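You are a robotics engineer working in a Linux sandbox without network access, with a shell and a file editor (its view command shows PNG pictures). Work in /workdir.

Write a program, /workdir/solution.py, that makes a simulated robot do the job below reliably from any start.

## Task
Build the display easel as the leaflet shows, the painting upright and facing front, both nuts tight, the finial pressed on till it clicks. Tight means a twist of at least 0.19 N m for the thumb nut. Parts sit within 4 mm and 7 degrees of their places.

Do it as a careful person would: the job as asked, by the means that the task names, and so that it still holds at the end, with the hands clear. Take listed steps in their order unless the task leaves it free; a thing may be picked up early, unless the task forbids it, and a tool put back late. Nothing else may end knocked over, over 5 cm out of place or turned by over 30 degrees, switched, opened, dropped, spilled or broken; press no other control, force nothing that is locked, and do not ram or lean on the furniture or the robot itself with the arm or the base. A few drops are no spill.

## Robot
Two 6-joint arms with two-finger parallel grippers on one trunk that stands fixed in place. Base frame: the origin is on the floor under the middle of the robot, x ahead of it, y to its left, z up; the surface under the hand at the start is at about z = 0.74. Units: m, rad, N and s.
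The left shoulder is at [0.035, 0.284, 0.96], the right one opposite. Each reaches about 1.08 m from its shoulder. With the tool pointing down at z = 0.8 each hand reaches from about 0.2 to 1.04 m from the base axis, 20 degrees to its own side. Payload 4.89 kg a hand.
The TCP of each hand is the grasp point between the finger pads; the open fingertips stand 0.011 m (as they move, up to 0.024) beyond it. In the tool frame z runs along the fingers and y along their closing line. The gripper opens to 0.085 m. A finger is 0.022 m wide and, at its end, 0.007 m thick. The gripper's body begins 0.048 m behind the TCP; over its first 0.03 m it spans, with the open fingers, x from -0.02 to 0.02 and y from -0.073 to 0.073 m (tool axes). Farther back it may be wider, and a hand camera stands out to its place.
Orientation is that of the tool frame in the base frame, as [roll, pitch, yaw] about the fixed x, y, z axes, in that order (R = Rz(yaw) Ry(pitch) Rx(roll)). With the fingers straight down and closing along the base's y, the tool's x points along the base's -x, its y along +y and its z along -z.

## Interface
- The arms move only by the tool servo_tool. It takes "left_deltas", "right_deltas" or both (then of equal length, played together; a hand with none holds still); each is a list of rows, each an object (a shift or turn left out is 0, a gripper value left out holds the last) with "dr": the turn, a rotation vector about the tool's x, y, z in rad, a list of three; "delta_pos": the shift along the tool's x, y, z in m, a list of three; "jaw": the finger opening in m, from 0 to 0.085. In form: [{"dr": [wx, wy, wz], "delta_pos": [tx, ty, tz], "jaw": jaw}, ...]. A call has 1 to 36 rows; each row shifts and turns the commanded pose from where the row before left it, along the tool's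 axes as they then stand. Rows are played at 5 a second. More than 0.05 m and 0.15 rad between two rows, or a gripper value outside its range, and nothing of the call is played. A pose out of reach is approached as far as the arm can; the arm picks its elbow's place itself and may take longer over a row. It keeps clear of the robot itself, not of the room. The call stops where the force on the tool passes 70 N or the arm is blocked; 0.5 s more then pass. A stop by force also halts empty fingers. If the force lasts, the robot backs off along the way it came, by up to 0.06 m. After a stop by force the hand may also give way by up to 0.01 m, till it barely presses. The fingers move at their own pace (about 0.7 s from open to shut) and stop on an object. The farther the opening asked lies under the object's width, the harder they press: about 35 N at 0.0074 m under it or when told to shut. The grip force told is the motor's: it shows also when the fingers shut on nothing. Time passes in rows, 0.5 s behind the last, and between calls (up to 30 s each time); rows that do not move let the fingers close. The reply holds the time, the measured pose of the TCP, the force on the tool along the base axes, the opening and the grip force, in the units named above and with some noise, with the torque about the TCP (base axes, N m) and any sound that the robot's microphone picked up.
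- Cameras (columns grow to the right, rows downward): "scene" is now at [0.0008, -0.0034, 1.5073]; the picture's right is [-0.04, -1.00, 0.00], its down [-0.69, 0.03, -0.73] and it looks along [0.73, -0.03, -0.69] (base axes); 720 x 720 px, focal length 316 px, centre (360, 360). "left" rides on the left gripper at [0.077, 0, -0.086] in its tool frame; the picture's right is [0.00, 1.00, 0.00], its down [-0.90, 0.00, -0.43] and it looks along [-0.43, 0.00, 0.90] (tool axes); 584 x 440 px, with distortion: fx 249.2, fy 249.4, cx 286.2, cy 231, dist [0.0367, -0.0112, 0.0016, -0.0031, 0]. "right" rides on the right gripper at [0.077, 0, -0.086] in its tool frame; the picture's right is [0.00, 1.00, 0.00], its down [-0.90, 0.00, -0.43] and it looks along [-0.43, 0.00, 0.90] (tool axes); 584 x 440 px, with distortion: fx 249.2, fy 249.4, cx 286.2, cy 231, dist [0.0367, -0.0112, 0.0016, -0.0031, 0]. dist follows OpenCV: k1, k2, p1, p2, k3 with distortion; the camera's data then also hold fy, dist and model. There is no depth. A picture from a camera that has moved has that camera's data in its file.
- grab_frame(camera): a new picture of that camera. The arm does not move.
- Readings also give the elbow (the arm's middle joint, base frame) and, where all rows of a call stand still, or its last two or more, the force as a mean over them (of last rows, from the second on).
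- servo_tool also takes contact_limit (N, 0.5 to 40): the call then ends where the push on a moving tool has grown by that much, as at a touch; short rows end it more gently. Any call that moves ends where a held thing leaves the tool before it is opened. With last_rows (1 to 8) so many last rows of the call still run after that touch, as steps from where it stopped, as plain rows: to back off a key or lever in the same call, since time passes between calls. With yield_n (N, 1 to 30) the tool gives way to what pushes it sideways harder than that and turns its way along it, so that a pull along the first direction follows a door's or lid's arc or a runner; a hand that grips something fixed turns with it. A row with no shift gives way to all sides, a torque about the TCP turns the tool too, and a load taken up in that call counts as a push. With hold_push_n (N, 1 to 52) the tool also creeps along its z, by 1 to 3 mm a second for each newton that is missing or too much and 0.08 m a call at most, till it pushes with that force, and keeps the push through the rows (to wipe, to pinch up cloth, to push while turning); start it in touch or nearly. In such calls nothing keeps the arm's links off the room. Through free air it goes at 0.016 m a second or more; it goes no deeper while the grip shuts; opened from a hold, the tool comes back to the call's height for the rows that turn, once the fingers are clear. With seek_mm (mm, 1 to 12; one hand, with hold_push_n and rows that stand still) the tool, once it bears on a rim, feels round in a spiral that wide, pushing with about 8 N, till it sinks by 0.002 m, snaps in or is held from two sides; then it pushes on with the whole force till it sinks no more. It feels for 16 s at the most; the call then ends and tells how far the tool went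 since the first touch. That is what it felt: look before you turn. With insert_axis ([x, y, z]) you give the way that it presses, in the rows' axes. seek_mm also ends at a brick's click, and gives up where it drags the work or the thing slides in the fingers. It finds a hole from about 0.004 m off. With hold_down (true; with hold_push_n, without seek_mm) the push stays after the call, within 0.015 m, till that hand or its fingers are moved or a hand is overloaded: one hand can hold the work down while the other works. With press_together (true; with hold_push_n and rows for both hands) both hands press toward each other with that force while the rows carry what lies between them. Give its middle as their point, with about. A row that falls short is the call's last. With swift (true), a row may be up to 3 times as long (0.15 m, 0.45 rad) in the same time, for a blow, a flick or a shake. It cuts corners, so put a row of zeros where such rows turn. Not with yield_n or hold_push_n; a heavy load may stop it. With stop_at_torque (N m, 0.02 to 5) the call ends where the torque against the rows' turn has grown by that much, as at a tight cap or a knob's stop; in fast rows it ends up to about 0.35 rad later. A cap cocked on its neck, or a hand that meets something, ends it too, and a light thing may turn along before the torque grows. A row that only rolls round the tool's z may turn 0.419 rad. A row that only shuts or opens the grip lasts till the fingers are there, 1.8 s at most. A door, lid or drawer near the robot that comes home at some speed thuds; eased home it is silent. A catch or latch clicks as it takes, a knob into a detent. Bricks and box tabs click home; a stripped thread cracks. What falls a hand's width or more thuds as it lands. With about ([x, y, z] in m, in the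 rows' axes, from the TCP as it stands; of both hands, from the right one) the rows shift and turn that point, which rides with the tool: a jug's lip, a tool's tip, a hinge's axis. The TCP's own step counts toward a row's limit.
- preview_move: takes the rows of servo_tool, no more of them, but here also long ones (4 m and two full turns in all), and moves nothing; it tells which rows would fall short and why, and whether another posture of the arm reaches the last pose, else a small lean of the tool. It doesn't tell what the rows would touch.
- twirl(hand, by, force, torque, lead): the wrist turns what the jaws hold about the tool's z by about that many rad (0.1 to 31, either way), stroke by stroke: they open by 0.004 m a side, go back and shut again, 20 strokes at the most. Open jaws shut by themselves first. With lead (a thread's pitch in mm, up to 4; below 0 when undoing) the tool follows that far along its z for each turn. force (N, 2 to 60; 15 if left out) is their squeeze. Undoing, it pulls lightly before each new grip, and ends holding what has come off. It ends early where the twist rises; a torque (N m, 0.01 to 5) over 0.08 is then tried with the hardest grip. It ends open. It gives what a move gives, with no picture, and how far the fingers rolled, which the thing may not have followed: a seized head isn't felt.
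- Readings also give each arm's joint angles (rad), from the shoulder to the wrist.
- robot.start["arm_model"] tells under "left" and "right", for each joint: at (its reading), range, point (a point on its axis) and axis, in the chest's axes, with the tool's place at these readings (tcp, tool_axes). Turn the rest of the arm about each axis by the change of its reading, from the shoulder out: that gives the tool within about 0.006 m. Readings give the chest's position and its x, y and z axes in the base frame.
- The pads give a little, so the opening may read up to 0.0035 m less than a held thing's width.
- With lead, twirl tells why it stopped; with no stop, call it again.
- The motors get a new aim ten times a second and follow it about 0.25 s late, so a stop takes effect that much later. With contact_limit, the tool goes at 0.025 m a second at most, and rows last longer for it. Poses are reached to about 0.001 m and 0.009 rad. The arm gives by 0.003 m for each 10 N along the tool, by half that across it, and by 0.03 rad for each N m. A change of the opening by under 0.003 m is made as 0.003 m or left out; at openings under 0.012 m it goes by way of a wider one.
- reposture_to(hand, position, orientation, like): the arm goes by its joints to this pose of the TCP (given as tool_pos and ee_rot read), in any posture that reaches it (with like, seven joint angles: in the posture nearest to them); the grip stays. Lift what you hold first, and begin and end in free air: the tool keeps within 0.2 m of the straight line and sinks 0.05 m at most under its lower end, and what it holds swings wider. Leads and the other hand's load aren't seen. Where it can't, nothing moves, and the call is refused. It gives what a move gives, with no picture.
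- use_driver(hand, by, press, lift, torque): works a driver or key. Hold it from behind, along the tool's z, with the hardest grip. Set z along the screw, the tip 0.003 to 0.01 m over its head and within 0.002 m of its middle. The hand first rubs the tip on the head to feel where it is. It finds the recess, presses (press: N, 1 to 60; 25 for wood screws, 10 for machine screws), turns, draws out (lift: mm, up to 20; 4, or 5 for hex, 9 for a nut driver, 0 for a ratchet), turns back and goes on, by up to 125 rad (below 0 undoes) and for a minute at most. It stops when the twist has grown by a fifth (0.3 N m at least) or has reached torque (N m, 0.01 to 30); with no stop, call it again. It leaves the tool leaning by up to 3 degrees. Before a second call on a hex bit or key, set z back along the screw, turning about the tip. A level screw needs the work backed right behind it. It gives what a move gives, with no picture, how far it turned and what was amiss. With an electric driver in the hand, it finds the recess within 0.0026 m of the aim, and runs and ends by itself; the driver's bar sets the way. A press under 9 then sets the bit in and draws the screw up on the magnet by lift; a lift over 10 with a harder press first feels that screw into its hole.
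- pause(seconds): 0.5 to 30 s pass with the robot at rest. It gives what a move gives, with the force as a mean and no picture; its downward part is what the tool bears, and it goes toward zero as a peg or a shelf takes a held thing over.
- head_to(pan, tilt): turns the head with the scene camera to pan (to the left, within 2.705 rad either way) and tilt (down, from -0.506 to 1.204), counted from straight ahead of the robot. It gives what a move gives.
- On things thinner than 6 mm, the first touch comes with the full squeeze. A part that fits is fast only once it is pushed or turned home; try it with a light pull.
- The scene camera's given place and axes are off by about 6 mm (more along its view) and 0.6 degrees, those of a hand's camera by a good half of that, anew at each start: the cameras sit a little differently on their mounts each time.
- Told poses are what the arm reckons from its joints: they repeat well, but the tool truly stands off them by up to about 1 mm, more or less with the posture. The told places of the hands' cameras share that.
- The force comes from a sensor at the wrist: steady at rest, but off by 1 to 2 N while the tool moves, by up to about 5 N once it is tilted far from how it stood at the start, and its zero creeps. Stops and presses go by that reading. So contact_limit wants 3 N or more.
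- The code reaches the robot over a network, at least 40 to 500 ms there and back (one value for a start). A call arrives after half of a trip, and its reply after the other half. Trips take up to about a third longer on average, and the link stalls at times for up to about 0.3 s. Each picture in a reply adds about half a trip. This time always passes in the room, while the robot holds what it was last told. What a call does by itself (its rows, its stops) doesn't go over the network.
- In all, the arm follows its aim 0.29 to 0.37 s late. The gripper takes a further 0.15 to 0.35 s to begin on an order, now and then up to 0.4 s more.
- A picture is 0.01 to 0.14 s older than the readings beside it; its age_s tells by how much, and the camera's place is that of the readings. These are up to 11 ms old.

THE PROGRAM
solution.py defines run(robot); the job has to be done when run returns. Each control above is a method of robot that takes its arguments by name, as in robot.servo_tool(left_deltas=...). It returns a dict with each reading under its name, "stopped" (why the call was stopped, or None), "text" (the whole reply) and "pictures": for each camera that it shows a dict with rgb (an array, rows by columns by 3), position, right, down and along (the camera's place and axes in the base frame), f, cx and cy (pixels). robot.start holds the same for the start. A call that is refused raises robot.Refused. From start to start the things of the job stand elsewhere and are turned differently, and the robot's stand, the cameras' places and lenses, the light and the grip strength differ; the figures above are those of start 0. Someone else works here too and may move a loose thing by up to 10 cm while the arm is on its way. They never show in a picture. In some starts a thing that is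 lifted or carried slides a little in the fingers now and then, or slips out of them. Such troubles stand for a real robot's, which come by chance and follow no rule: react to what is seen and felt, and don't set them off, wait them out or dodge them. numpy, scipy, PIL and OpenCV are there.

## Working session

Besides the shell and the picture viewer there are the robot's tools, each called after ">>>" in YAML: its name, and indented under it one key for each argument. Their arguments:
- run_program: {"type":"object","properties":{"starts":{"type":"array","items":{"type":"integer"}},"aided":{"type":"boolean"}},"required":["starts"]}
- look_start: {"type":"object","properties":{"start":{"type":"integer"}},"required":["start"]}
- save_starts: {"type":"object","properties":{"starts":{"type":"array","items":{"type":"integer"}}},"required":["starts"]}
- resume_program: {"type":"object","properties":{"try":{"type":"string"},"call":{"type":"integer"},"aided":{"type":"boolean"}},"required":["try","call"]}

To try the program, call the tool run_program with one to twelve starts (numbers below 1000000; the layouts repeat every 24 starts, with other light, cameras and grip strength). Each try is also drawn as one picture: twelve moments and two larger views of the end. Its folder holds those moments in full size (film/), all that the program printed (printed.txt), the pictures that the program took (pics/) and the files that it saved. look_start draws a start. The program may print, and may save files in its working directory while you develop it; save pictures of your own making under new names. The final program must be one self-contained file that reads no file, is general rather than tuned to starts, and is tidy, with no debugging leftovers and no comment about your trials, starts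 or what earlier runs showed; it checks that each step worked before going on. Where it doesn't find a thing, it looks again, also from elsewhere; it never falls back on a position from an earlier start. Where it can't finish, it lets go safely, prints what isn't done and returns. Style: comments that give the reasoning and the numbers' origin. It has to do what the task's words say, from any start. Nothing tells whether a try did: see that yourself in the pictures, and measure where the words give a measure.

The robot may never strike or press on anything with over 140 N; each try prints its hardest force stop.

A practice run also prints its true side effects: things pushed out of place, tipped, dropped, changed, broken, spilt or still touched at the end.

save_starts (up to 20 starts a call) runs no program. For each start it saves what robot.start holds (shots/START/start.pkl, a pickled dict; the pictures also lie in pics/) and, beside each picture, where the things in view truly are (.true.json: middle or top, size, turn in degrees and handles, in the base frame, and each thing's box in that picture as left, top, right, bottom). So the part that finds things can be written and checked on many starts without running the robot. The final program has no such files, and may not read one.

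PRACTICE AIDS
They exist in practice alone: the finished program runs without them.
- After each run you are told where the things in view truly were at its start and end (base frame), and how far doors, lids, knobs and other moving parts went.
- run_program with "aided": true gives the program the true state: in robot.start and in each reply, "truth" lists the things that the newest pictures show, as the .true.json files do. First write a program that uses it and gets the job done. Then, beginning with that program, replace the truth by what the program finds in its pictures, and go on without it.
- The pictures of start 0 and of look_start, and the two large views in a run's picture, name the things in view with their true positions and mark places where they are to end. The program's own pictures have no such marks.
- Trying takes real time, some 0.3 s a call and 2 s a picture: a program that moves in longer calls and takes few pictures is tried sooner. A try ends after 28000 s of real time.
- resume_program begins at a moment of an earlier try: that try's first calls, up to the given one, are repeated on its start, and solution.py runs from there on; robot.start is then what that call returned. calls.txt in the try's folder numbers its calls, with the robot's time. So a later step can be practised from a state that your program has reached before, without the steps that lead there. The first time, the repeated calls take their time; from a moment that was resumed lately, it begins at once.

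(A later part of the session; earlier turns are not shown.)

```bash
cd /workdir; ls; ls src dev runs; wc -l src/*; cat src/a_geometry.py src/b_parts.py
```

```text
dev
pics
runs
shots
solution.py
src
start0
dev:
__pycache__
b.png
dv.py
fit005.pkl
kin0.py
layouts.png
layouts.py
lib0.py
mock.py
mont.py
o2.txt
ortho.py
prof.out
t.py
t1.py
t2.py
t3.py
t4.py
t5.py
t6.py
t7.py
t8.py

runs:
002_start1
004_start0
005_start0
006_start0
007_start0
008_start20
009_start0
010_start0
011_start1
011_start10
011_start16
011_start2
011_start3
011_start7

src:
a_geometry.py
b_parts.py
c_arm.py
d_vision.py
e_find.py
f_motion.py
g_grasp.py
h_table.py
i_build.py
  246 src/a_geometry.py
   62 src/b_parts.py
   92 src/c_arm.py
  176 src/d_vision.py
  139 src/e_find.py
  192 src/f_motion.py
  133 src/g_grasp.py
  182 src/h_table.py
  189 src/i_build.py
 1411 total
"""Builds the display easel with two arms.

The base is first turned to face the robot. Each part is then looked at, picked up and held just
off its seat, where both hand cameras measure it against the easel; it is put in, and the result is
checked before the next step. All measuring is done by fitting the parts' edges to the pictures.

Lengths are in mm and angles in degrees, except where the robot's interface is spoken to.
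A pose is a 4 x 4 matrix; in the robot's base frame unless another frame is named.
"""
import itertools
from dataclasses import dataclass

import cv2
import numpy as np
from numpy.linalg import inv, norm
from scipy.spatial.transform import Rotation


class Trouble(Exception):
    """A step did not go as planned; it may be tried again."""


class Dropped(Trouble):
    """The part has left the fingers."""


# ------------------------------------------------------------------------------------------------
# Poses and boxes
# ------------------------------------------------------------------------------------------------

def frame(axes=None, origin=(0, 0, 0)):
    pose = np.eye(4)
    if axes is not None:
        pose[:3, :3] = axes
    pose[:3, 3] = origin
    return pose


def shift(x=0, y=0, z=0):
    return frame(origin=(x, y, z))


def _turn(i, j, angle):
    pose = np.eye(4)
    pose[i, i] = pose[j, j] = np.cos(np.radians(angle))
    pose[j, i] = np.sin(np.radians(angle))
    pose[i, j] = -pose[j, i]
    return pose


def rx(angle):
    return _turn(1, 2, angle)


def ry(angle):
    return _turn(2, 0, angle)


def rz(angle):
    return _turn(0, 1, angle)


def twist(six):
    """The pose for a shift (first three) and a rotation vector (last three)."""
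    return frame(Rotation.from_rotvec(six[3:], degrees=True).as_matrix(), six[:3])


def difference(start, end):
    """Shift and rotation vector that lead from one pose to another, in the first one's axes."""
    step = inv(start) @ end
    return np.r_[step[:3, 3], Rotation.from_matrix(step[:3, :3]).as_rotvec(degrees=True)]


def apply(pose, points):
    return np.asarray(points, float) @ pose[:3, :3].T + pose[:3, 3]


def unit(vectors):
    return vectors / np.maximum(norm(vectors, axis=-1, keepdims=True), 1e-9)


def heading(vector):
    return np.degrees(np.arctan2(vector[1], vector[0]))


CORNERS = np.array(list(itertools.product((-1, 1), repeat=3)))


class Boxes:
    """A set of boxes, each given by the pose of its middle and its half sizes."""

    def __init__(self, poses=(), halves=()):
        self.poses = np.reshape(poses, (-1, 4, 4))
        self.halves = np.reshape(halves, (-1, 3))

    def __add__(self, other):
        return Boxes(np.r_[self.poses, other.poses], np.r_[self.halves, other.halves])

    def moved(self, pose):
        return Boxes(pose @ self.poses, self.halves)

    def corners(self):
        return (np.einsum('nij,nkj->nki', self.poses[:, :3, :3], CORNERS * self.halves[:, None])
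                + self.poses[:, None, :3, 3])

    def gap(self, other, far=60):
        """The least distance between two sets, by separating axes; below 0 where they overlap."""
        mine, theirs = self.corners(), other.corners()
        apart = np.maximum(mine.min(1)[:, None] - theirs.max(1), theirs.min(1) - mine.max(1)[:, None])
        i, j = np.nonzero(apart.max(2) < far)
        if not len(i):
            return far
        a, b = self.poses[i, :3, :3].transpose(0, 2, 1), other.poses[j, :3, :3].transpose(0, 2, 1)
        axes = unit(np.concatenate([a, b, np.cross(a[:, :, None], b[:, None]).reshape(-1, 9, 3)], 1))
        between = self.poses[i, :3, 3] - other.poses[j, :3, 3]
        gaps = (np.abs(axes @ between[..., None])
                - np.abs(axes @ a.transpose(0, 2, 1)) @ self.halves[i, :, None]
                - np.abs(axes @ b.transpose(0, 2, 1)) @ other.halves[j, :, None])[..., 0]
        gaps[norm(axes, axis=2) < 0.5] = -np.inf
        return min(far, gaps.max(1).min())

    def hide(self, eye, points, grow=0.0):
        """Which points are hidden from the eye. The last 2 mm of a sight line do not count, so
        that a part is not hidden by what it rests on."""
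        rays = points - eye
        rays = rays - 2 * unit(rays)
        hidden = np.zeros(len(points), bool)
        lengths = norm(rays, axis=1)
        for pose, half in zip(self.poses, self.halves + grow):
            to_box = pose[:3, 3] - eye
            close = np.flatnonzero(rays @ to_box > lengths * np.sqrt(max(to_box @ to_box - half @ half, 0)))
            start, way = -to_box @ pose[:3, :3], rays[close] @ pose[:3, :3] + 1e-9
            near, far = (-half - start) / way, (half - start) / way
            enter, leave = np.minimum(near, far).max(1), np.maximum(near, far).min(1)
            hidden[close] |= (enter < leave) & (enter < 1) & (enter > 0)
        return hidden


# ------------------------------------------------------------------------------------------------
# Shapes
# ------------------------------------------------------------------------------------------------

def along(length):
    """Where an edge is sampled, as fractions of its length. Short edges are sampled more densely,
    as holes and ends tell the most."""
    count = int(np.ceil(1.4 * np.sqrt(length)))
    return (np.arange(count) + 1) / (count + 1)


class Block:
    """A cuboid, from a range for each axis (one number r stands for -r to r). With a taper, its
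    top face is set in by that much on all sides."""

    def __init__(self, x, y, z, pose=np.eye(4), taper=0):
        low, high = np.array([(-r, r) if np.isscalar(r) else r for r in (x, y, z)], float).T
        self.pose, self.half, self.taper = pose @ shift(*(low + high) / 2), (high - low) / 2, taper
        self.box = Boxes(self.pose, self.half)

    def _half_at(self, height):
        return self.half - self.taper * (height / self.half[2] + 1) / 2 * [1, 1, 0]

    def contains(self, points):
        points = apply(inv(self.pose), points)
        return (np.abs(points) < self._half_at(points[..., 2:])).all(-1)

    def edges(self):
        corners = apply(self.pose, CORNERS * self._half_at(CORNERS[:, 2:] * self.half[2]))
        for a, b in itertools.combinations(range(8), 2):
            if np.abs(CORNERS[a] - CORNERS[b]).sum() == 2:
                start, end = corners[[a, b]]
                for fraction in along(norm(end - start)):
                    yield start + fraction * (end - start), unit(end - start)

    def outline(self, eye):
        return ()


class Round:
    """A body of revolution about its own z, from a list of (height, radius)."""

    def __init__(self, profile, pose=np.eye(4)):
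        self.profile, self.pose = np.array(profile, float), pose
        heights, radius = self.profile[:, 0], self.profile[:, 1].max()
        self.box = Block(radius, radius, (heights[0], heights[-1]), pose).box

    def contains(self, points):
        x, y, z = np.moveaxis(apply(inv(self.pose), points), -1, 0)
        return np.hypot(x, y) < np.interp(z, *self.profile.T, left=0, right=0)

    def edges(self):
        for height, radius in self.profile:
            for angle in np.linspace(0, 360, int(7 * np.sqrt(radius)), endpoint=False):
                point = self.pose @ rz(angle) @ shift(radius, 0, height)
                yield point[:3, 3], point[:3, 1]

    def outline(self, eye):
        """Points where the sight line grazes the curved surface."""
        eye = apply(inv(self.pose), eye)
        heights, radii = self.profile.T
        slopes = np.diff(radii) / np.diff(heights)
        cosines = (radii[:-1] + slopes * (eye[2] - heights[:-1])) / max(norm(eye[:2]), 1e-6)
        angles = np.degrees(np.arccos(np.clip(cosines, -1, 1)))
        for side, k in itertools.product((-1, 1), range(len(angles))):
            turned = self.pose @ rz(heading(eye) + side * angles[k])
            start, end = apply(turned, [(radii[k], 0, heights[k]), (radii[k + 1], 0, heights[k + 1])])
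            for fraction in along(norm(end - start)) if abs(cosines[k]) < 1 else ():
                yield start + fraction * (end - start), unit(end - start)
            # From one cone to the next, the outline runs along the rim between them.
            for angle in np.arange(angles[k - 1] + 5, angles[k], 10) if k else ():
                point = self.pose @ rz(heading(eye) + side * angle) @ shift(radii[k], 0, heights[k])
                yield point[:3, 3], point[:3, 1]


class Shape:
    """Solids less holes, with sample points on the edges that a camera can see."""

    def __init__(self, solids, holes=()):
        self.solids, self.holes = solids, holes
        self.boxes = sum((solid.box for solid in solids), Boxes())
        corners = self.boxes.corners().reshape(-1, 3)
        self.middle = (corners.min(0) + corners.max(0)) / 2
        samples = np.array([sample for body in (*solids, *holes) for sample in body.edges()])
        # Of twelve probes round a true edge, neither none, nor half, nor all lie in the solid.
        share = self._probe(samples).sum(1)
        self.samples = samples[(share > 0) & (share != 6) & (share < 12)]

    def contains(self, points):
        inside = np.any([solid.contains(points) for solid in self.solids], 0)
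        for hole in self.holes:
            inside &= ~hole.contains(points)
        return inside

    def _probe(self, samples):
        points, ways = samples[:, 0], samples[:, 1]
        first = unit(np.cross(ways, np.eye(3)[np.abs(ways).argmin(1)]))
        angles = np.radians(np.arange(15, 360, 30))[:, None]
        ring = np.cos(angles) * first[:, None] + np.sin(angles) * np.cross(ways, first)[:, None]
        return self.contains(points[:, None] + 0.2 * ring)

    def seen_from(self, eye):
        """Points and directions of the edges that the shape itself does not hide from the eye."""
        outline = [sample for solid in self.solids for sample in solid.outline(eye)]
        samples = np.r_[self.samples, np.reshape(outline, (-1, 2, 3))]
        steps = np.geomspace(0.8, 80, 16)[:, None]
        sight = samples[:, :1] + steps * unit(eye - samples[:, :1])
        return samples[~self.contains(sight).any(1)].transpose(1, 0, 2)


# ------------------------------------------------------------------------------------------------
# The kit. Sizes were measured in close views of the parts. A part's own axes are those of the
# easel it ends up in: x to the right, y to the back, z up.
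# ------------------------------------------------------------------------------------------------

TABLE = 740          # height of the table's top, as the task gives it
POST_X = 85          # the outer sockets lie this far from the middle one
POST_Y = 25          # and all three this far behind the middle of the base
SOCKET_FLOOR = 8
BASE_TOP = 32
PEG_HOLE = 52        # heights on an upright, from its foot
SHOULDER = 197.6
STUD_TIP = 219.5
MAST_TOP = 229       # heights on the mast
PIN_TIP = 238
LEAN = 10            # of the ledge's floor, and so of the painting

SHAPES = {
    'base': Shape([Block(120, 75, (0, BASE_TOP))],
                  [hole for x in (-POST_X, 0, POST_X) for hole in (
                      Block(10.2, 7.2, (SOCKET_FLOOR, BASE_TOP - 1.5), shift(x, POST_Y)),
                      Block(10.2, 7.2, (BASE_TOP - 1.5, BASE_TOP), shift(x, POST_Y), taper=-1.5))]),
    'upright': Shape([Block(10, 7, (0, SHOULDER)), Round([(SHOULDER, 3), (STUD_TIP, 3)])],
                     [Round([(-7, 4), (7, 4)], shift(z=PEG_HOLE) @ rx(90))]),
    'mast': Shape([Block(10, 7, (0, MAST_TOP - 4)), Block(10, 7, (MAST_TOP - 4, MAST_TOP), taper=3),
                   Round([(MAST_TOP, 3.5), (PIN_TIP, 3.5)])]),
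    'peg': Shape([Round([(-53, 7), (-52, 7.8), (-40, 7.8), (-39, 7)], rx(-90)),
                  Round([(-39, 5.5), (0, 5.5)], rx(-90)),
                  Round([(0, 3.7), (16.5, 3.7), (17.5, 2.7)], rx(-90))]),
    'ledge': Shape([Block(21, (-7.5, 16), (0, 20)), Block(110, (-16, -7.5), (0, 20)),
                    Block(110, (-36.5, -16), (0, 6)), Block(110, 10.4, (-6, 0), shift(0, -26.2, 9.8) @ rx(-LEAN)),
                    Block(110, (-43, -36.5), (0, 22))], [Block(10.4, 7.4, (0, 20))]),
    'clamp': Shape([Block(21, 16, (8.5, 24)), Block(21, (9, 16), (0, 8.5)), Block(26, (-36, -16), (8.5, 24)),
                    Block(26, (-36, -28.5), (0, 8.5))], [Block(10.4, 7.4, (8.5, 24))]),
    'rail': Shape([Block(105, 15, (0, 12))],
                  [Block(10.6, 7.6, (0, 12))] + [Round([(0, 3.5), (12, 3.5)], shift(x)) for x in (-POST_X, POST_X)]),
    'nut': Shape([Round([(0, 12.8), (14, 12.8)])], [Round([(0, 3.1), (14, 3.1)])]),
    'finial': Shape([Round([(0, 10), (10.5, 10)]),
                     Round([(10.5, 10), (14, 11.9), (18, 12.5), (22, 11.9), (25.5, 10), (28, 7.4)])]),
    'painting': Shape([Block(75.5, 8, (0, 101.3))]),
    # Not of the kit: the painting's holder, the pegs' rest and the leaflet.
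    'holder': Shape([Block(50, 30, (0, 6)), Block(50, (-18, -10), (6, 23.5)), Block(50, (10, 18), (6, 23.5))]),
    'rest': Shape([Block(45, 16, (0, 6))] + [Block((6, 9), 16, (6, 11), shift(x) @ rz(angle))
                                             for x in (-24, 24) for angle in (0, 180)]),
    'leaflet': Shape([Block(210, (0, 3), (0, 290), rx(-24)), Block(150, (20, 190), (0, 30))]),
    'leaflet edge': Shape([Block(210, 15, (0, 10))]),
}


class Part:
    def __init__(self, kind, pose):
        self.kind, self.shape, self.pose = kind, SHAPES[kind], pose

    @property
    def boxes(self):
        return self.shape.boxes.moved(self.pose)

    @property
    def middle(self):
        return apply(self.pose, self.shape.middle)
```

```bash
cd /workdir; cat src/c_arm.py src/d_vision.py src/e_find.py
```

```text
# ------------------------------------------------------------------------------------------------
# The arms' geometry. Lengths and joint ranges are those of robot.start['arm_model']; the right
# arm is the mirror image of the left one.
# ------------------------------------------------------------------------------------------------

SHOULDER_AXIS = shift(60, 420, 960)
UPPER_ARM, FOREARM, WRIST_SIDE, WRIST_FORE, WRIST_TO_TCP = 425, 392, 134, 100, 242
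JOINT_LOW = np.array([-170, -95, 2, -66, 0, -175])      # the fifth joint is kept to one side
JOINT_HIGH = np.array([170, 112, 164, 273, 170, 175])
FLANGE = frame([[-1, 0, 0], [0, 0, -1], [0, -1, 0]])
MIRROR = {'left': np.eye(4), 'right': np.diag([1., -1, 1, 1])}
FULL_OPEN = 85
PAD_HALF = 11


def pointing(yaw=0, tilt=0):
    """Tool axes with the fingers down, then tilted forward and turned to the left."""
    return rz(yaw) @ ry(180 - tilt)


def arm_frames(side, joints):
    """Frames at the shoulder, the elbow, the three wrist joints and the TCP."""
    q0, q1, q2, q3, q4, q5 = joints
    shoulder = SHOULDER_AXIS @ rz(-q0) @ ry(q1)
    elbow = shoulder @ shift(z=UPPER_ARM) @ ry(q2)
    first = elbow @ shift(z=FOREARM) @ ry(-q3)
    second = first @ shift(y=-WRIST_SIDE)
    third = second @ shift(WRIST_FORE) @ rx(q4)
    tcp = third @ ry(q5) @ FLANGE @ shift(z=WRIST_TO_TCP)
    return MIRROR[side] @ np.array([shoulder, elbow, first, second, third, tcp]) @ MIRROR[side]


def solve_joints(side, pose):
    """The joint angles (elbow up) for a pose of the TCP, or None where it is out of reach."""
    wrist = inv(SHOULDER_AXIS) @ MIRROR[side] @ pose @ MIRROR[side] @ shift(z=-WRIST_TO_TCP)
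    radius = norm(wrist[:2, 3])
    if radius < 2 * WRIST_SIDE:
        return None
    q0 = -heading(wrist[:, 3]) - np.degrees(np.arcsin(WRIST_SIDE / radius))
    wrist = rz(q0) @ wrist
    q4 = np.degrees(np.arccos(np.clip(-wrist[1, 2], -1, 1)))
    pitch = np.degrees(np.arctan2(-wrist[0, 2], -wrist[2, 2]))
    x, _, z = wrist[:3, 3] - apply(ry(pitch), (WRIST_FORE, 0, 0))
    cosine = (x * x + z * z - UPPER_ARM ** 2 - FOREARM ** 2) / (2 * UPPER_ARM * FOREARM)
    if abs(cosine) > 1:
        return None
    q2 = np.degrees(np.arccos(cosine))
    q1 = heading((z, x)) - heading((UPPER_ARM + FOREARM * cosine, FOREARM * np.sqrt(1 - cosine ** 2)))
    roll = (ry(pitch) @ rx(q4)).T @ wrist @ FLANGE.T
    return np.array([q0, q1, q2, q1 + q2 - pitch, q4, heading(roll[0, [0, 2]])])


def joint_margin(joints):
    """How far the arm is from a joint's end, from being stretched out and from a straight wrist."""
    if joints is None:
        return -np.inf
    return min((joints - JOINT_LOW).min(), (JOINT_HIGH - joints).min(), joints[2] - 10, joints[4] - 12)


def fingertip(opening):
    """How far the fingertips stand beyond the TCP: they swing on links 57.5 mm long."""
    return np.sqrt(57.5 ** 2 - (opening / 2 - 5.7) ** 2) - 33


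def finger_boxes(opening):
    """Pads, their carriers, and the links behind them, in the tool's frame."""
    inner, tip = opening / 2, fingertip(opening)
    sizes = [(PAD_HALF, (inner, inner + 7.5), (tip - 38, tip)),
             (8, (inner + 7.5, inner + 13), (tip - 50, tip - 5)),
             (13.5, (inner, inner + 30), (tip - 58, tip - 36)),
             (13.5, (20, 58 + opening / 6), (-92, tip - 50)),
             (19.5, (0, inner + 8), (-75, tip - 48))]
    return sum((Block(*size, rz(angle)).box for size in sizes for angle in (0, 180)), Boxes())


# Palm, round body (as an octagon), the plug on its back, the camera and the camera's stalk.
HAND_BODY = sum((block.box for block in [
    Block(30, 38, (-90, -52)), Block(39, 16, (-320, -80)), Block(16, 39, (-320, -80)),
    Block(39, 16, (-320, -80), rz(45)), Block(16, 39, (-320, -80), rz(45)),
    Block((-55, -30), 20, (-120, -60)), Block(18, 18, (-36, 0), shift(77, 0, -86) @ ry(-25.5)),
    Block((35, 80), 12, (-128, -102))]), Boxes())


def link_boxes(side, joints):
    """Upper arm, forearm and wrist housings."""
    shoulder, elbow, first, second = arm_frames(side, joints)[:4]
    inward = (-200, 0) if side == 'left' else (0, 200)
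    across = (-180, 60) if side == 'left' else (-60, 180)
    return (Block(60, inward, (0, UPPER_ARM + 60), shoulder).box + Block(50, 50, (0, FOREARM), elbow).box
            + Block(45, across, 45, first).box + Block((-60, WRIST_FORE + 45), 45, 45, second).box)


# ------------------------------------------------------------------------------------------------
# Measuring: parts' edges are fitted to pictures
# ------------------------------------------------------------------------------------------------

class View:
    """A picture, the pose of its camera, and the robot's own boxes that may hide things in it."""

    def __init__(self, camera, picture, mount, robot_boxes):
        self.camera, self.robot_boxes = camera, robot_boxes
        axes = Rotation.from_matrix(np.column_stack([picture[k] for k in ('right', 'down', 'along')]))
        self.pose = frame(axes.as_matrix(), 1000 * np.asarray(picture['position'])) @ mount
        self.focal = np.array([picture['f'], picture.get('fy', picture['f'])])
        self.centre = np.array([picture['cx'], picture['cy']])
        self.lens = picture.get('dist', np.zeros(5))
        self.rgb = cv2.GaussianBlur(np.asarray(picture['rgb'], np.float32), (0, 0), 0.6)
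        self.size = np.array(self.rgb.shape[1::-1])

    @property
    def eye(self):
        return self.pose[:3, 3]

    def project(self, points):
        """Pixel places; points outside the lens's field are sent far off the picture."""
        local = apply(inv(self.pose), points)
        x, y = np.moveaxis(local[..., :2] / np.maximum(local[..., 2:], 1e-3), -1, 0)
        k1, k2, p1, p2, k3 = self.lens
        r2 = np.minimum(x * x + y * y, 3.0)
        scale = 1 + r2 * (k1 + r2 * (k2 + r2 * k3))
        bent = np.stack([x * scale + 2 * p1 * x * y + p2 * (r2 + 2 * x * x),
                         y * scale + 2 * p2 * x * y + p1 * (r2 + 2 * y * y)], -1)
        return np.where(r2[..., None] < 3.0, bent * self.focal + self.centre, -1000)

    def covers(self, pixels, border=3):
        return ((pixels > border) & (pixels < self.size - 1 - border)).all(-1)

    def sample(self, pixels, image=None):
        pixels = np.asarray(pixels, np.float32)
        return cv2.remap(self.rgb if image is None else image, pixels[..., 0], pixels[..., 1],
                         cv2.INTER_LINEAR, borderMode=cv2.BORDER_REPLICATE)

    def edges_of(self, part, others):
        """Points and directions of those edges of the part that this picture should show."""
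        points, ways = part.shape.seen_from(apply(inv(part.pose), self.eye))
        points, ways = apply(part.pose, points), ways @ part.pose[:3, :3].T
        keep = self.covers(self.project(points))
        points, ways = points[keep], ways[keep]
        near = sum((other.boxes for other in others if other is not part), Boxes())
        keep = ~(self.robot_boxes.hide(self.eye, points, grow=1.5) | near.hide(self.eye, points))
        keep &= norm(np.cross(ways, unit(points - self.eye)), axis=1) > 0.2     # not seen end on
        return points[keep], ways[keep]

    def edges_near(self, pixels, normals, reach):
        """The strongest colour steps along each normal: their offsets in pixels and their weights."""
        offsets = np.arange(-reach - 1.5, reach + 1.6, 0.5)
        sideways = np.stack([normals[:, 1], -normals[:, 0]], 1)
        line = pixels[:, None] + offsets[:, None] * normals[:, None]
        colour = np.mean([self.sample(line + s * sideways[:, None]) for s in (-1.2, 0, 1.2)], 0)
        step = norm(colour[:, 2:] - colour[:, :-2], axis=2)
        before, here, after = step[:, :-2], step[:, 1:-1], step[:, 2:]
        strength = np.where((here > before) & (here >= after), here, 0) / np.sqrt(4 * colour[:, 2:-2].mean(2) + 40)
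        places = offsets[2:-2] + 0.25 * (after - before) / np.maximum(2 * here - before - after, 1e-6)
        best = np.argsort(-strength, 1)[:, :5]
        strength = np.take_along_axis(strength, best, 1)
        # Grain and wood figure give steps of about 0.2, true edges of 1 and more.
        return np.take_along_axis(places, best, 1), strength ** 2 / (strength ** 2 + 0.6 ** 2)


class Freedom:
    """How far some parts or views may be off together: standard deviations of a shift along, and
    a turn about, the axes of a frame. Without a frame, each item moves in its own axes."""

    def __init__(self, items, spread, axes=None):
        self.items, self.spread, self.axes = list(items), np.array(spread, float), axes
        self.used = np.zeros(6)     # the correction made so far, in standard deviations

    def effect(self, item, points, pulls):
        """Pixels by which each edge point moves across its edge, per standard deviation."""
        axes = item.pose if self.axes is None else self.axes
        turning = np.radians(np.cross(points - axes[:3, 3], pulls))
        return np.c_[pulls @ axes[:3, :3], turning @ axes[:3, :3]] * self.spread

    def move(self, amount):
        self.used += amount
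        for item in self.items:
            axes = item.pose if self.axes is None else self.axes
            item.pose = axes @ twist(amount * self.spread) @ inv(axes) @ item.pose


def lying(part, reach=4.0):
    """The freedom of a loose part on the table. Pegs and the painting rest on low stands, on
    which they may also tip."""
    spread = {'peg': (reach, reach, 2, 2, 0, reach), 'painting': (reach, reach, 0.5, 2, 0, reach)}
    return Freedom([part], spread.get(part.kind, (reach, reach, 0, 0, 0, reach)),
                   shift(*part.middle) @ rz(heading(np.cross(part.pose[:3, 1], (0, 0, 1)))))


class Fit:
    """Moves parts and views, within their freedoms, until the parts' edges lie on the pictures'.

    A random search over each freedom finds the right edges; least squares then settles on them.
    """

    PIXEL_NOISE = 0.7       # generous, since neighbouring samples of an edge err alike

    def __init__(self, views, parts, freedoms, others=(), search=True):
        self.views, self.parts, self.freedoms = views, parts, freedoms
        self.others = [*parts, *(other for other in others if other not in parts)]
        self.random = np.random.default_rng(0)
        for reach in (20, 8) if search else (5,):
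            self._gather(reach)
            step = np.zeros(6 * len(freedoms))
            for index in range(len(freedoms)) if search else ():
                self._search(step, slice(6 * index, 6 * index + 6), reach)
            self._settle(step, (1.5, 1.0) if search else (3.0, 2.0, 1.5, 1.0))
        self._gather(3)
        self._settle(np.zeros(6 * len(freedoms)), (1.0, 0.8, 0.8))

    def _gather(self, reach):
        found = [[np.zeros((0, columns)) for columns in (6 * len(self.freedoms), 3, 5, 5)]]
        self.owners = []
        for view, part in itertools.product(self.views, self.parts):
            points, ways = view.edges_of(part, self.others)
            if not len(points):
                continue
            pixels = view.project(points)
            normals = unit(view.project(points + 0.1 * ways) - pixels) @ [[0, 1], [-1, 0]]
            pulls = np.stack([((view.project(points + 0.1 * axis) - pixels) * normals).sum(1) * 10
                              for axis in np.eye(3)], 1)
            effects = np.hstack([freedom.effect(part, points, pulls) if part in freedom.items
                                 else -freedom.effect(view, points, pulls) if view in freedom.items
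                                 else np.zeros((len(points), 6)) for freedom in self.freedoms])
            found.append([effects, pulls, *view.edges_near(pixels, normals, reach)])
            self.owners += [part] * len(points)
        self.effects, self.pulls, self.places, self.weights = map(np.vstack, zip(*found))
        self.used = np.concatenate([freedom.used for freedom in self.freedoms])

    def _search(self, step, columns, reach):
        rows = np.flatnonzero(np.abs(self.effects[:, columns]).sum(1))
        rows = rows[::1 + len(rows) // 500]
        if not len(rows):
            return
        effects = self.effects[rows, columns]
        places = self.places[rows] - (self.effects[rows] @ step)[:, None]
        grid = np.arange(-reach, reach + 0.1, 0.25)
        best, scatter = np.zeros(6), np.eye(6) * (1.0 if reach > 10 else 0.3)
        for blur in (3.0, 2.0, 1.5, 1.0, 1.0) if reach > 10 else (1.5, 1.0, 1.0):
            table = (self.weights[rows, None] * np.exp(-0.5 * ((grid[:, None] - places[:, None]) / blur) ** 2)).max(2)
            tries = np.r_[[best], self.random.multivariate_normal(best, scatter, 800)]
            cells = np.clip(np.rint((tries @ effects.T + reach) * 4), 0, len(grid) - 1).astype(int)
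            scores = table[np.arange(len(rows)), cells].mean(1) - 0.004 * ((self.used[columns] + tries) ** 2).sum(1)
            leaders = tries[np.argsort(-scores)[:25]]
            best, scatter = leaders[0], np.cov(leaders.T) + 1e-4 * np.eye(6)
        step[columns] = best

    def _settle(self, step, blurs):
        rows = np.arange(len(self.places))
        for blur in np.repeat(blurs, 2):
            misses = self.places - (self.effects @ step)[:, None]
            support = self.weights * np.exp(-0.5 * (misses / blur) ** 2)
            chosen = support.argmax(1) if len(rows) else rows
            self.support = support[rows, chosen]
            weighted = self.effects.T * self.support / self.PIXEL_NOISE ** 2
            step = np.linalg.solve(weighted @ self.effects + np.eye(len(step)),
                                   weighted @ self.places[rows, chosen] - self.used)
        for freedom, amount in zip(self.freedoms, step.reshape(-1, 6)):
            freedom.move(amount)

    def agreement(self, part):
        """From 0 to 1: how well the pictures bear out the edges of the part that they should show.
        The worst of the part's three axes counts, or a bar slid along itself would pass."""
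        mine = np.array([owner is part for owner in self.owners], bool)
        support, shares = self.support[mine], (unit(self.pulls[mine]) @ part.pose[:3, :3]) ** 2
        overall = support.sum() / max(len(support), 15)
        return ((support @ shares + 3 * overall) / (shares.sum(0) + 3)).min()


# ------------------------------------------------------------------------------------------------
# Finding: pictures are laid onto the table's plane and searched for the parts' footprints
# ------------------------------------------------------------------------------------------------

CELL = 3.0
GRID_X, GRID_Y = np.meshgrid(np.arange(480, 1330, CELL), np.arange(-800, 801, CELL), indexing='ij')

# The ways a thing can lie, the one it is laid out in first, and what colour it has from above.
FLAT = [np.eye(4)]
POST_RESTS = [rx(-90), rx(-90) @ rz(90)]
RESTS = {'upright': POST_RESTS, 'mast': POST_RESTS, 'finial': [np.eye(4), rx(105), rx(180)],
         'ledge': [np.eye(4), rx(90), rx(180)], 'clamp': [np.eye(4), rx(90), rx(180), rx(-90)]}
COLOURS = {'peg': 'red', 'finial': 'red', 'painting': 'pale', 'leaflet edge': 'pale'}
STANDS = {'peg': 3, 'painting': 6}      # how far their stands raise them
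ROUND_KINDS = ('nut', 'finial')


def resting(kind, rest, x, y, yaw):
    """The pose of a thing that lies on the table with its middle over (x, y)."""
    shape = SHAPES[kind]
    turned = rz(yaw) @ rest @ shift(*-shape.middle)
    return shift(x, y, TABLE + STANDS.get(kind, 0) - shape.boxes.moved(turned).corners()[..., 2].min()) @ turned


class TableMap:
    """What several pictures show of the table, as seen from straight above."""

    def __init__(self, views, tall=()):
        self.views, self.layers = views, {}
        self.tall = sum((part.boxes for part in tall), Boxes())
        self.colours = [self._colours(view) for view in views]
        tabletop = [np.where(weight > 0, 1 - colours[..., 0], 0) for colours, weight in self._lay(TABLE)]
        self.bare = np.max(tabletop, 0) > 0.8       # some picture shows the bare table there
        wide = cv2.erode(self.bare.astype(np.uint8), np.ones((9, 9), np.uint8))
        self.on_table = cv2.fillConvexPoly(np.zeros_like(wide), cv2.convexHull(cv2.findNonZero(wide)), 1) > 0

    def _colours(self, view):
        """Warm, red and pale, each from 0 to 1, against the table's own colour in this picture."""
        red, green, blue = np.moveaxis(np.log(view.rgb + 10), -1, 0)
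        warmth, light = red - blue, np.minimum(red, blue)
        pixels = view.project(np.stack([GRID_X, GRID_Y, np.full_like(GRID_X, TABLE)], -1)[40:190:4, 80:-80:4])
        column, row = pixels[view.covers(pixels)].astype(int).T
        table_warmth = np.percentile(warmth[row, column], 25)
        table = warmth[row, column] < table_warmth + 0.1
        table_light = np.percentile(light[row, column][table], 80)
        return np.clip(np.stack([(warmth - table_warmth - 0.15) / 0.25, (red - green - 0.65) / 0.3,
                                 (light - table_light - 0.15) / 0.3], -1), 0, 1).astype(np.float32)

    def _lay(self, height):
        points = np.stack([GRID_X, GRID_Y, np.full_like(GRID_X, height)], -1)
        for view, colours in zip(self.views, self.colours):
            pixels = view.project(points)
            seen = view.covers(pixels)
            seen[seen] = ~(view.robot_boxes + self.tall).hide(view.eye, points[seen], grow=3)
            yield view.sample(pixels, colours), seen * (norm(points - view.eye, axis=2) / 300) ** -3

    def layer(self, colour, height):
        """One colour at one height; nearer pictures count for more."""
        height = 8 * round(height / 8)
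        if height not in self.layers:
            colours, weights = map(np.array, zip(*self._lay(height)))
            self.layers[height] = (colours * weights[..., None]).sum(0) / (weights.sum(0)[..., None] + 1e-6)
        warm, red, pale = np.moveaxis(self.layers[height].astype(np.float32), -1, 0)
        return {'warm': warm * (1 - red), 'red': red, 'pale': pale}[colour]

    def matches(self, kind, rest, known):
        """Poses at which the colour fills the footprint but not a band round it, best first."""
        model = Part(kind, resting(kind, rest, 0, 0, 0))
        corners = model.boxes.corners()
        height = corners[..., 2].max() if kind == 'painting' else model.middle[2] + 3
        taken = covered(known, margin=4)
        # Squaring damps the side faces, which only some of the pictures show.
        layer = np.where(taken, 0, self.layer(COLOURS.get(kind, 'warm'), height) ** 2)
        radius = int(norm(corners[..., :2], axis=-1).max() / CELL) + 4
        template = footprint_template(model, radius)
        spins = kind in ROUND_KINDS and abs(rest[2, 2]) > 0.9
        yaws = np.arange(0, 1 if spins else 360, 5 if radius > 25 else 10)
        scores = np.array([cv2.filter2D(layer, -1, cv2.warpAffine(
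            template, cv2.getRotationMatrix2D((radius, radius), float(yaw), 1), template.shape)) for yaw in yaws])
        scores[:, taken | ~self.on_table] = 0
        while True:
            turn, row, column = np.unravel_index(scores.argmax(), scores.shape)
            x, y, score = GRID_X[row, column], GRID_Y[row, column], scores[turn, row, column]
            if score < 0.2:
                return
            yield score, resting(kind, rest, x, y, yaws[turn])
            alike = np.abs((yaws - yaws[turn] + 180) % 360 - 180) < 50
            scores[alike[:, None, None] & (np.hypot(GRID_X - x, GRID_Y - y) < 15 + radius * CELL / 2)] = 0

    def best_views(self, part, known):
        return sorted(self.views, key=lambda view: -len(view.edges_of(part, known)[0])
                      / norm(view.eye - part.middle))[:3]

    def find(self, kind, known, tumbled=False):
        """The most likely thing of a kind besides the known ones, or None."""
        best, best_merit = None, 0
        for rest in RESTS.get(kind, FLAT)[:None if tumbled else 1]:
            for score, pose in itertools.islice(self.matches(kind, rest, known), 12):
                if score + 1.6 < best_merit:
                    break
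                part = Part(kind, pose)
                merit = score + 2 * Fit(self.best_views(part, known), [part], [lying(part)], known).agreement(part)
                if merit > best_merit:
                    best, best_merit = part, merit
        return best

    def find_leaflet(self, known):
        """The leaflet leans back from the long bright strip that its lower edge makes."""
        for _, pose in self.matches('leaflet edge', np.eye(4), known):
            if pose[0, 1] > 0.7:        # it faces the robot
                return Part('leaflet', pose @ shift(y=-15))
        return None


def footprint_template(model, radius):
    """Weights over the grid's cells: the footprint, less a band round it. Blur makes things look
    about 2 mm larger on each side."""
    count = int(CELL) * (2 * radius + 1)
    places = np.moveaxis(np.mgrid[:count, :count], 0, -1) - (count - 1) / 2
    heights = model.boxes.corners()[..., 2]
    outside = np.ones((count, count), np.uint8)
    for z, solid in itertools.product(np.linspace(heights.min(), heights.max(), 7)[1:-1], model.shape.solids):
        outside[solid.contains(apply(inv(model.pose), np.insert(places, 2, z, -1)))] = 0
    distance = cv2.distanceTransform(outside, cv2.DIST_L2, 3)
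    inner, band = distance <= 2, (distance > 3) & (distance < 9)
    template = (inner / inner.sum() - band / band.sum()) * CELL ** 2
    return cv2.resize(template.astype(np.float32), (2 * radius + 1,) * 2, interpolation=cv2.INTER_AREA)


def covered(parts, margin=0):
    """The cells of the grid that lie under some parts."""
    mask = np.zeros(GRID_X.shape, np.uint8)
    for part in parts:
        for corners in Boxes(part.boxes.poses, part.boxes.halves + margin).corners():
            cells = (corners[:, 1::-1] - (GRID_Y[0, 0], GRID_X[0, 0])) / CELL
            cv2.fillConvexPoly(mask, cv2.convexHull(np.rint(cells).astype(np.int32)), 1)
    return mask > 0
```

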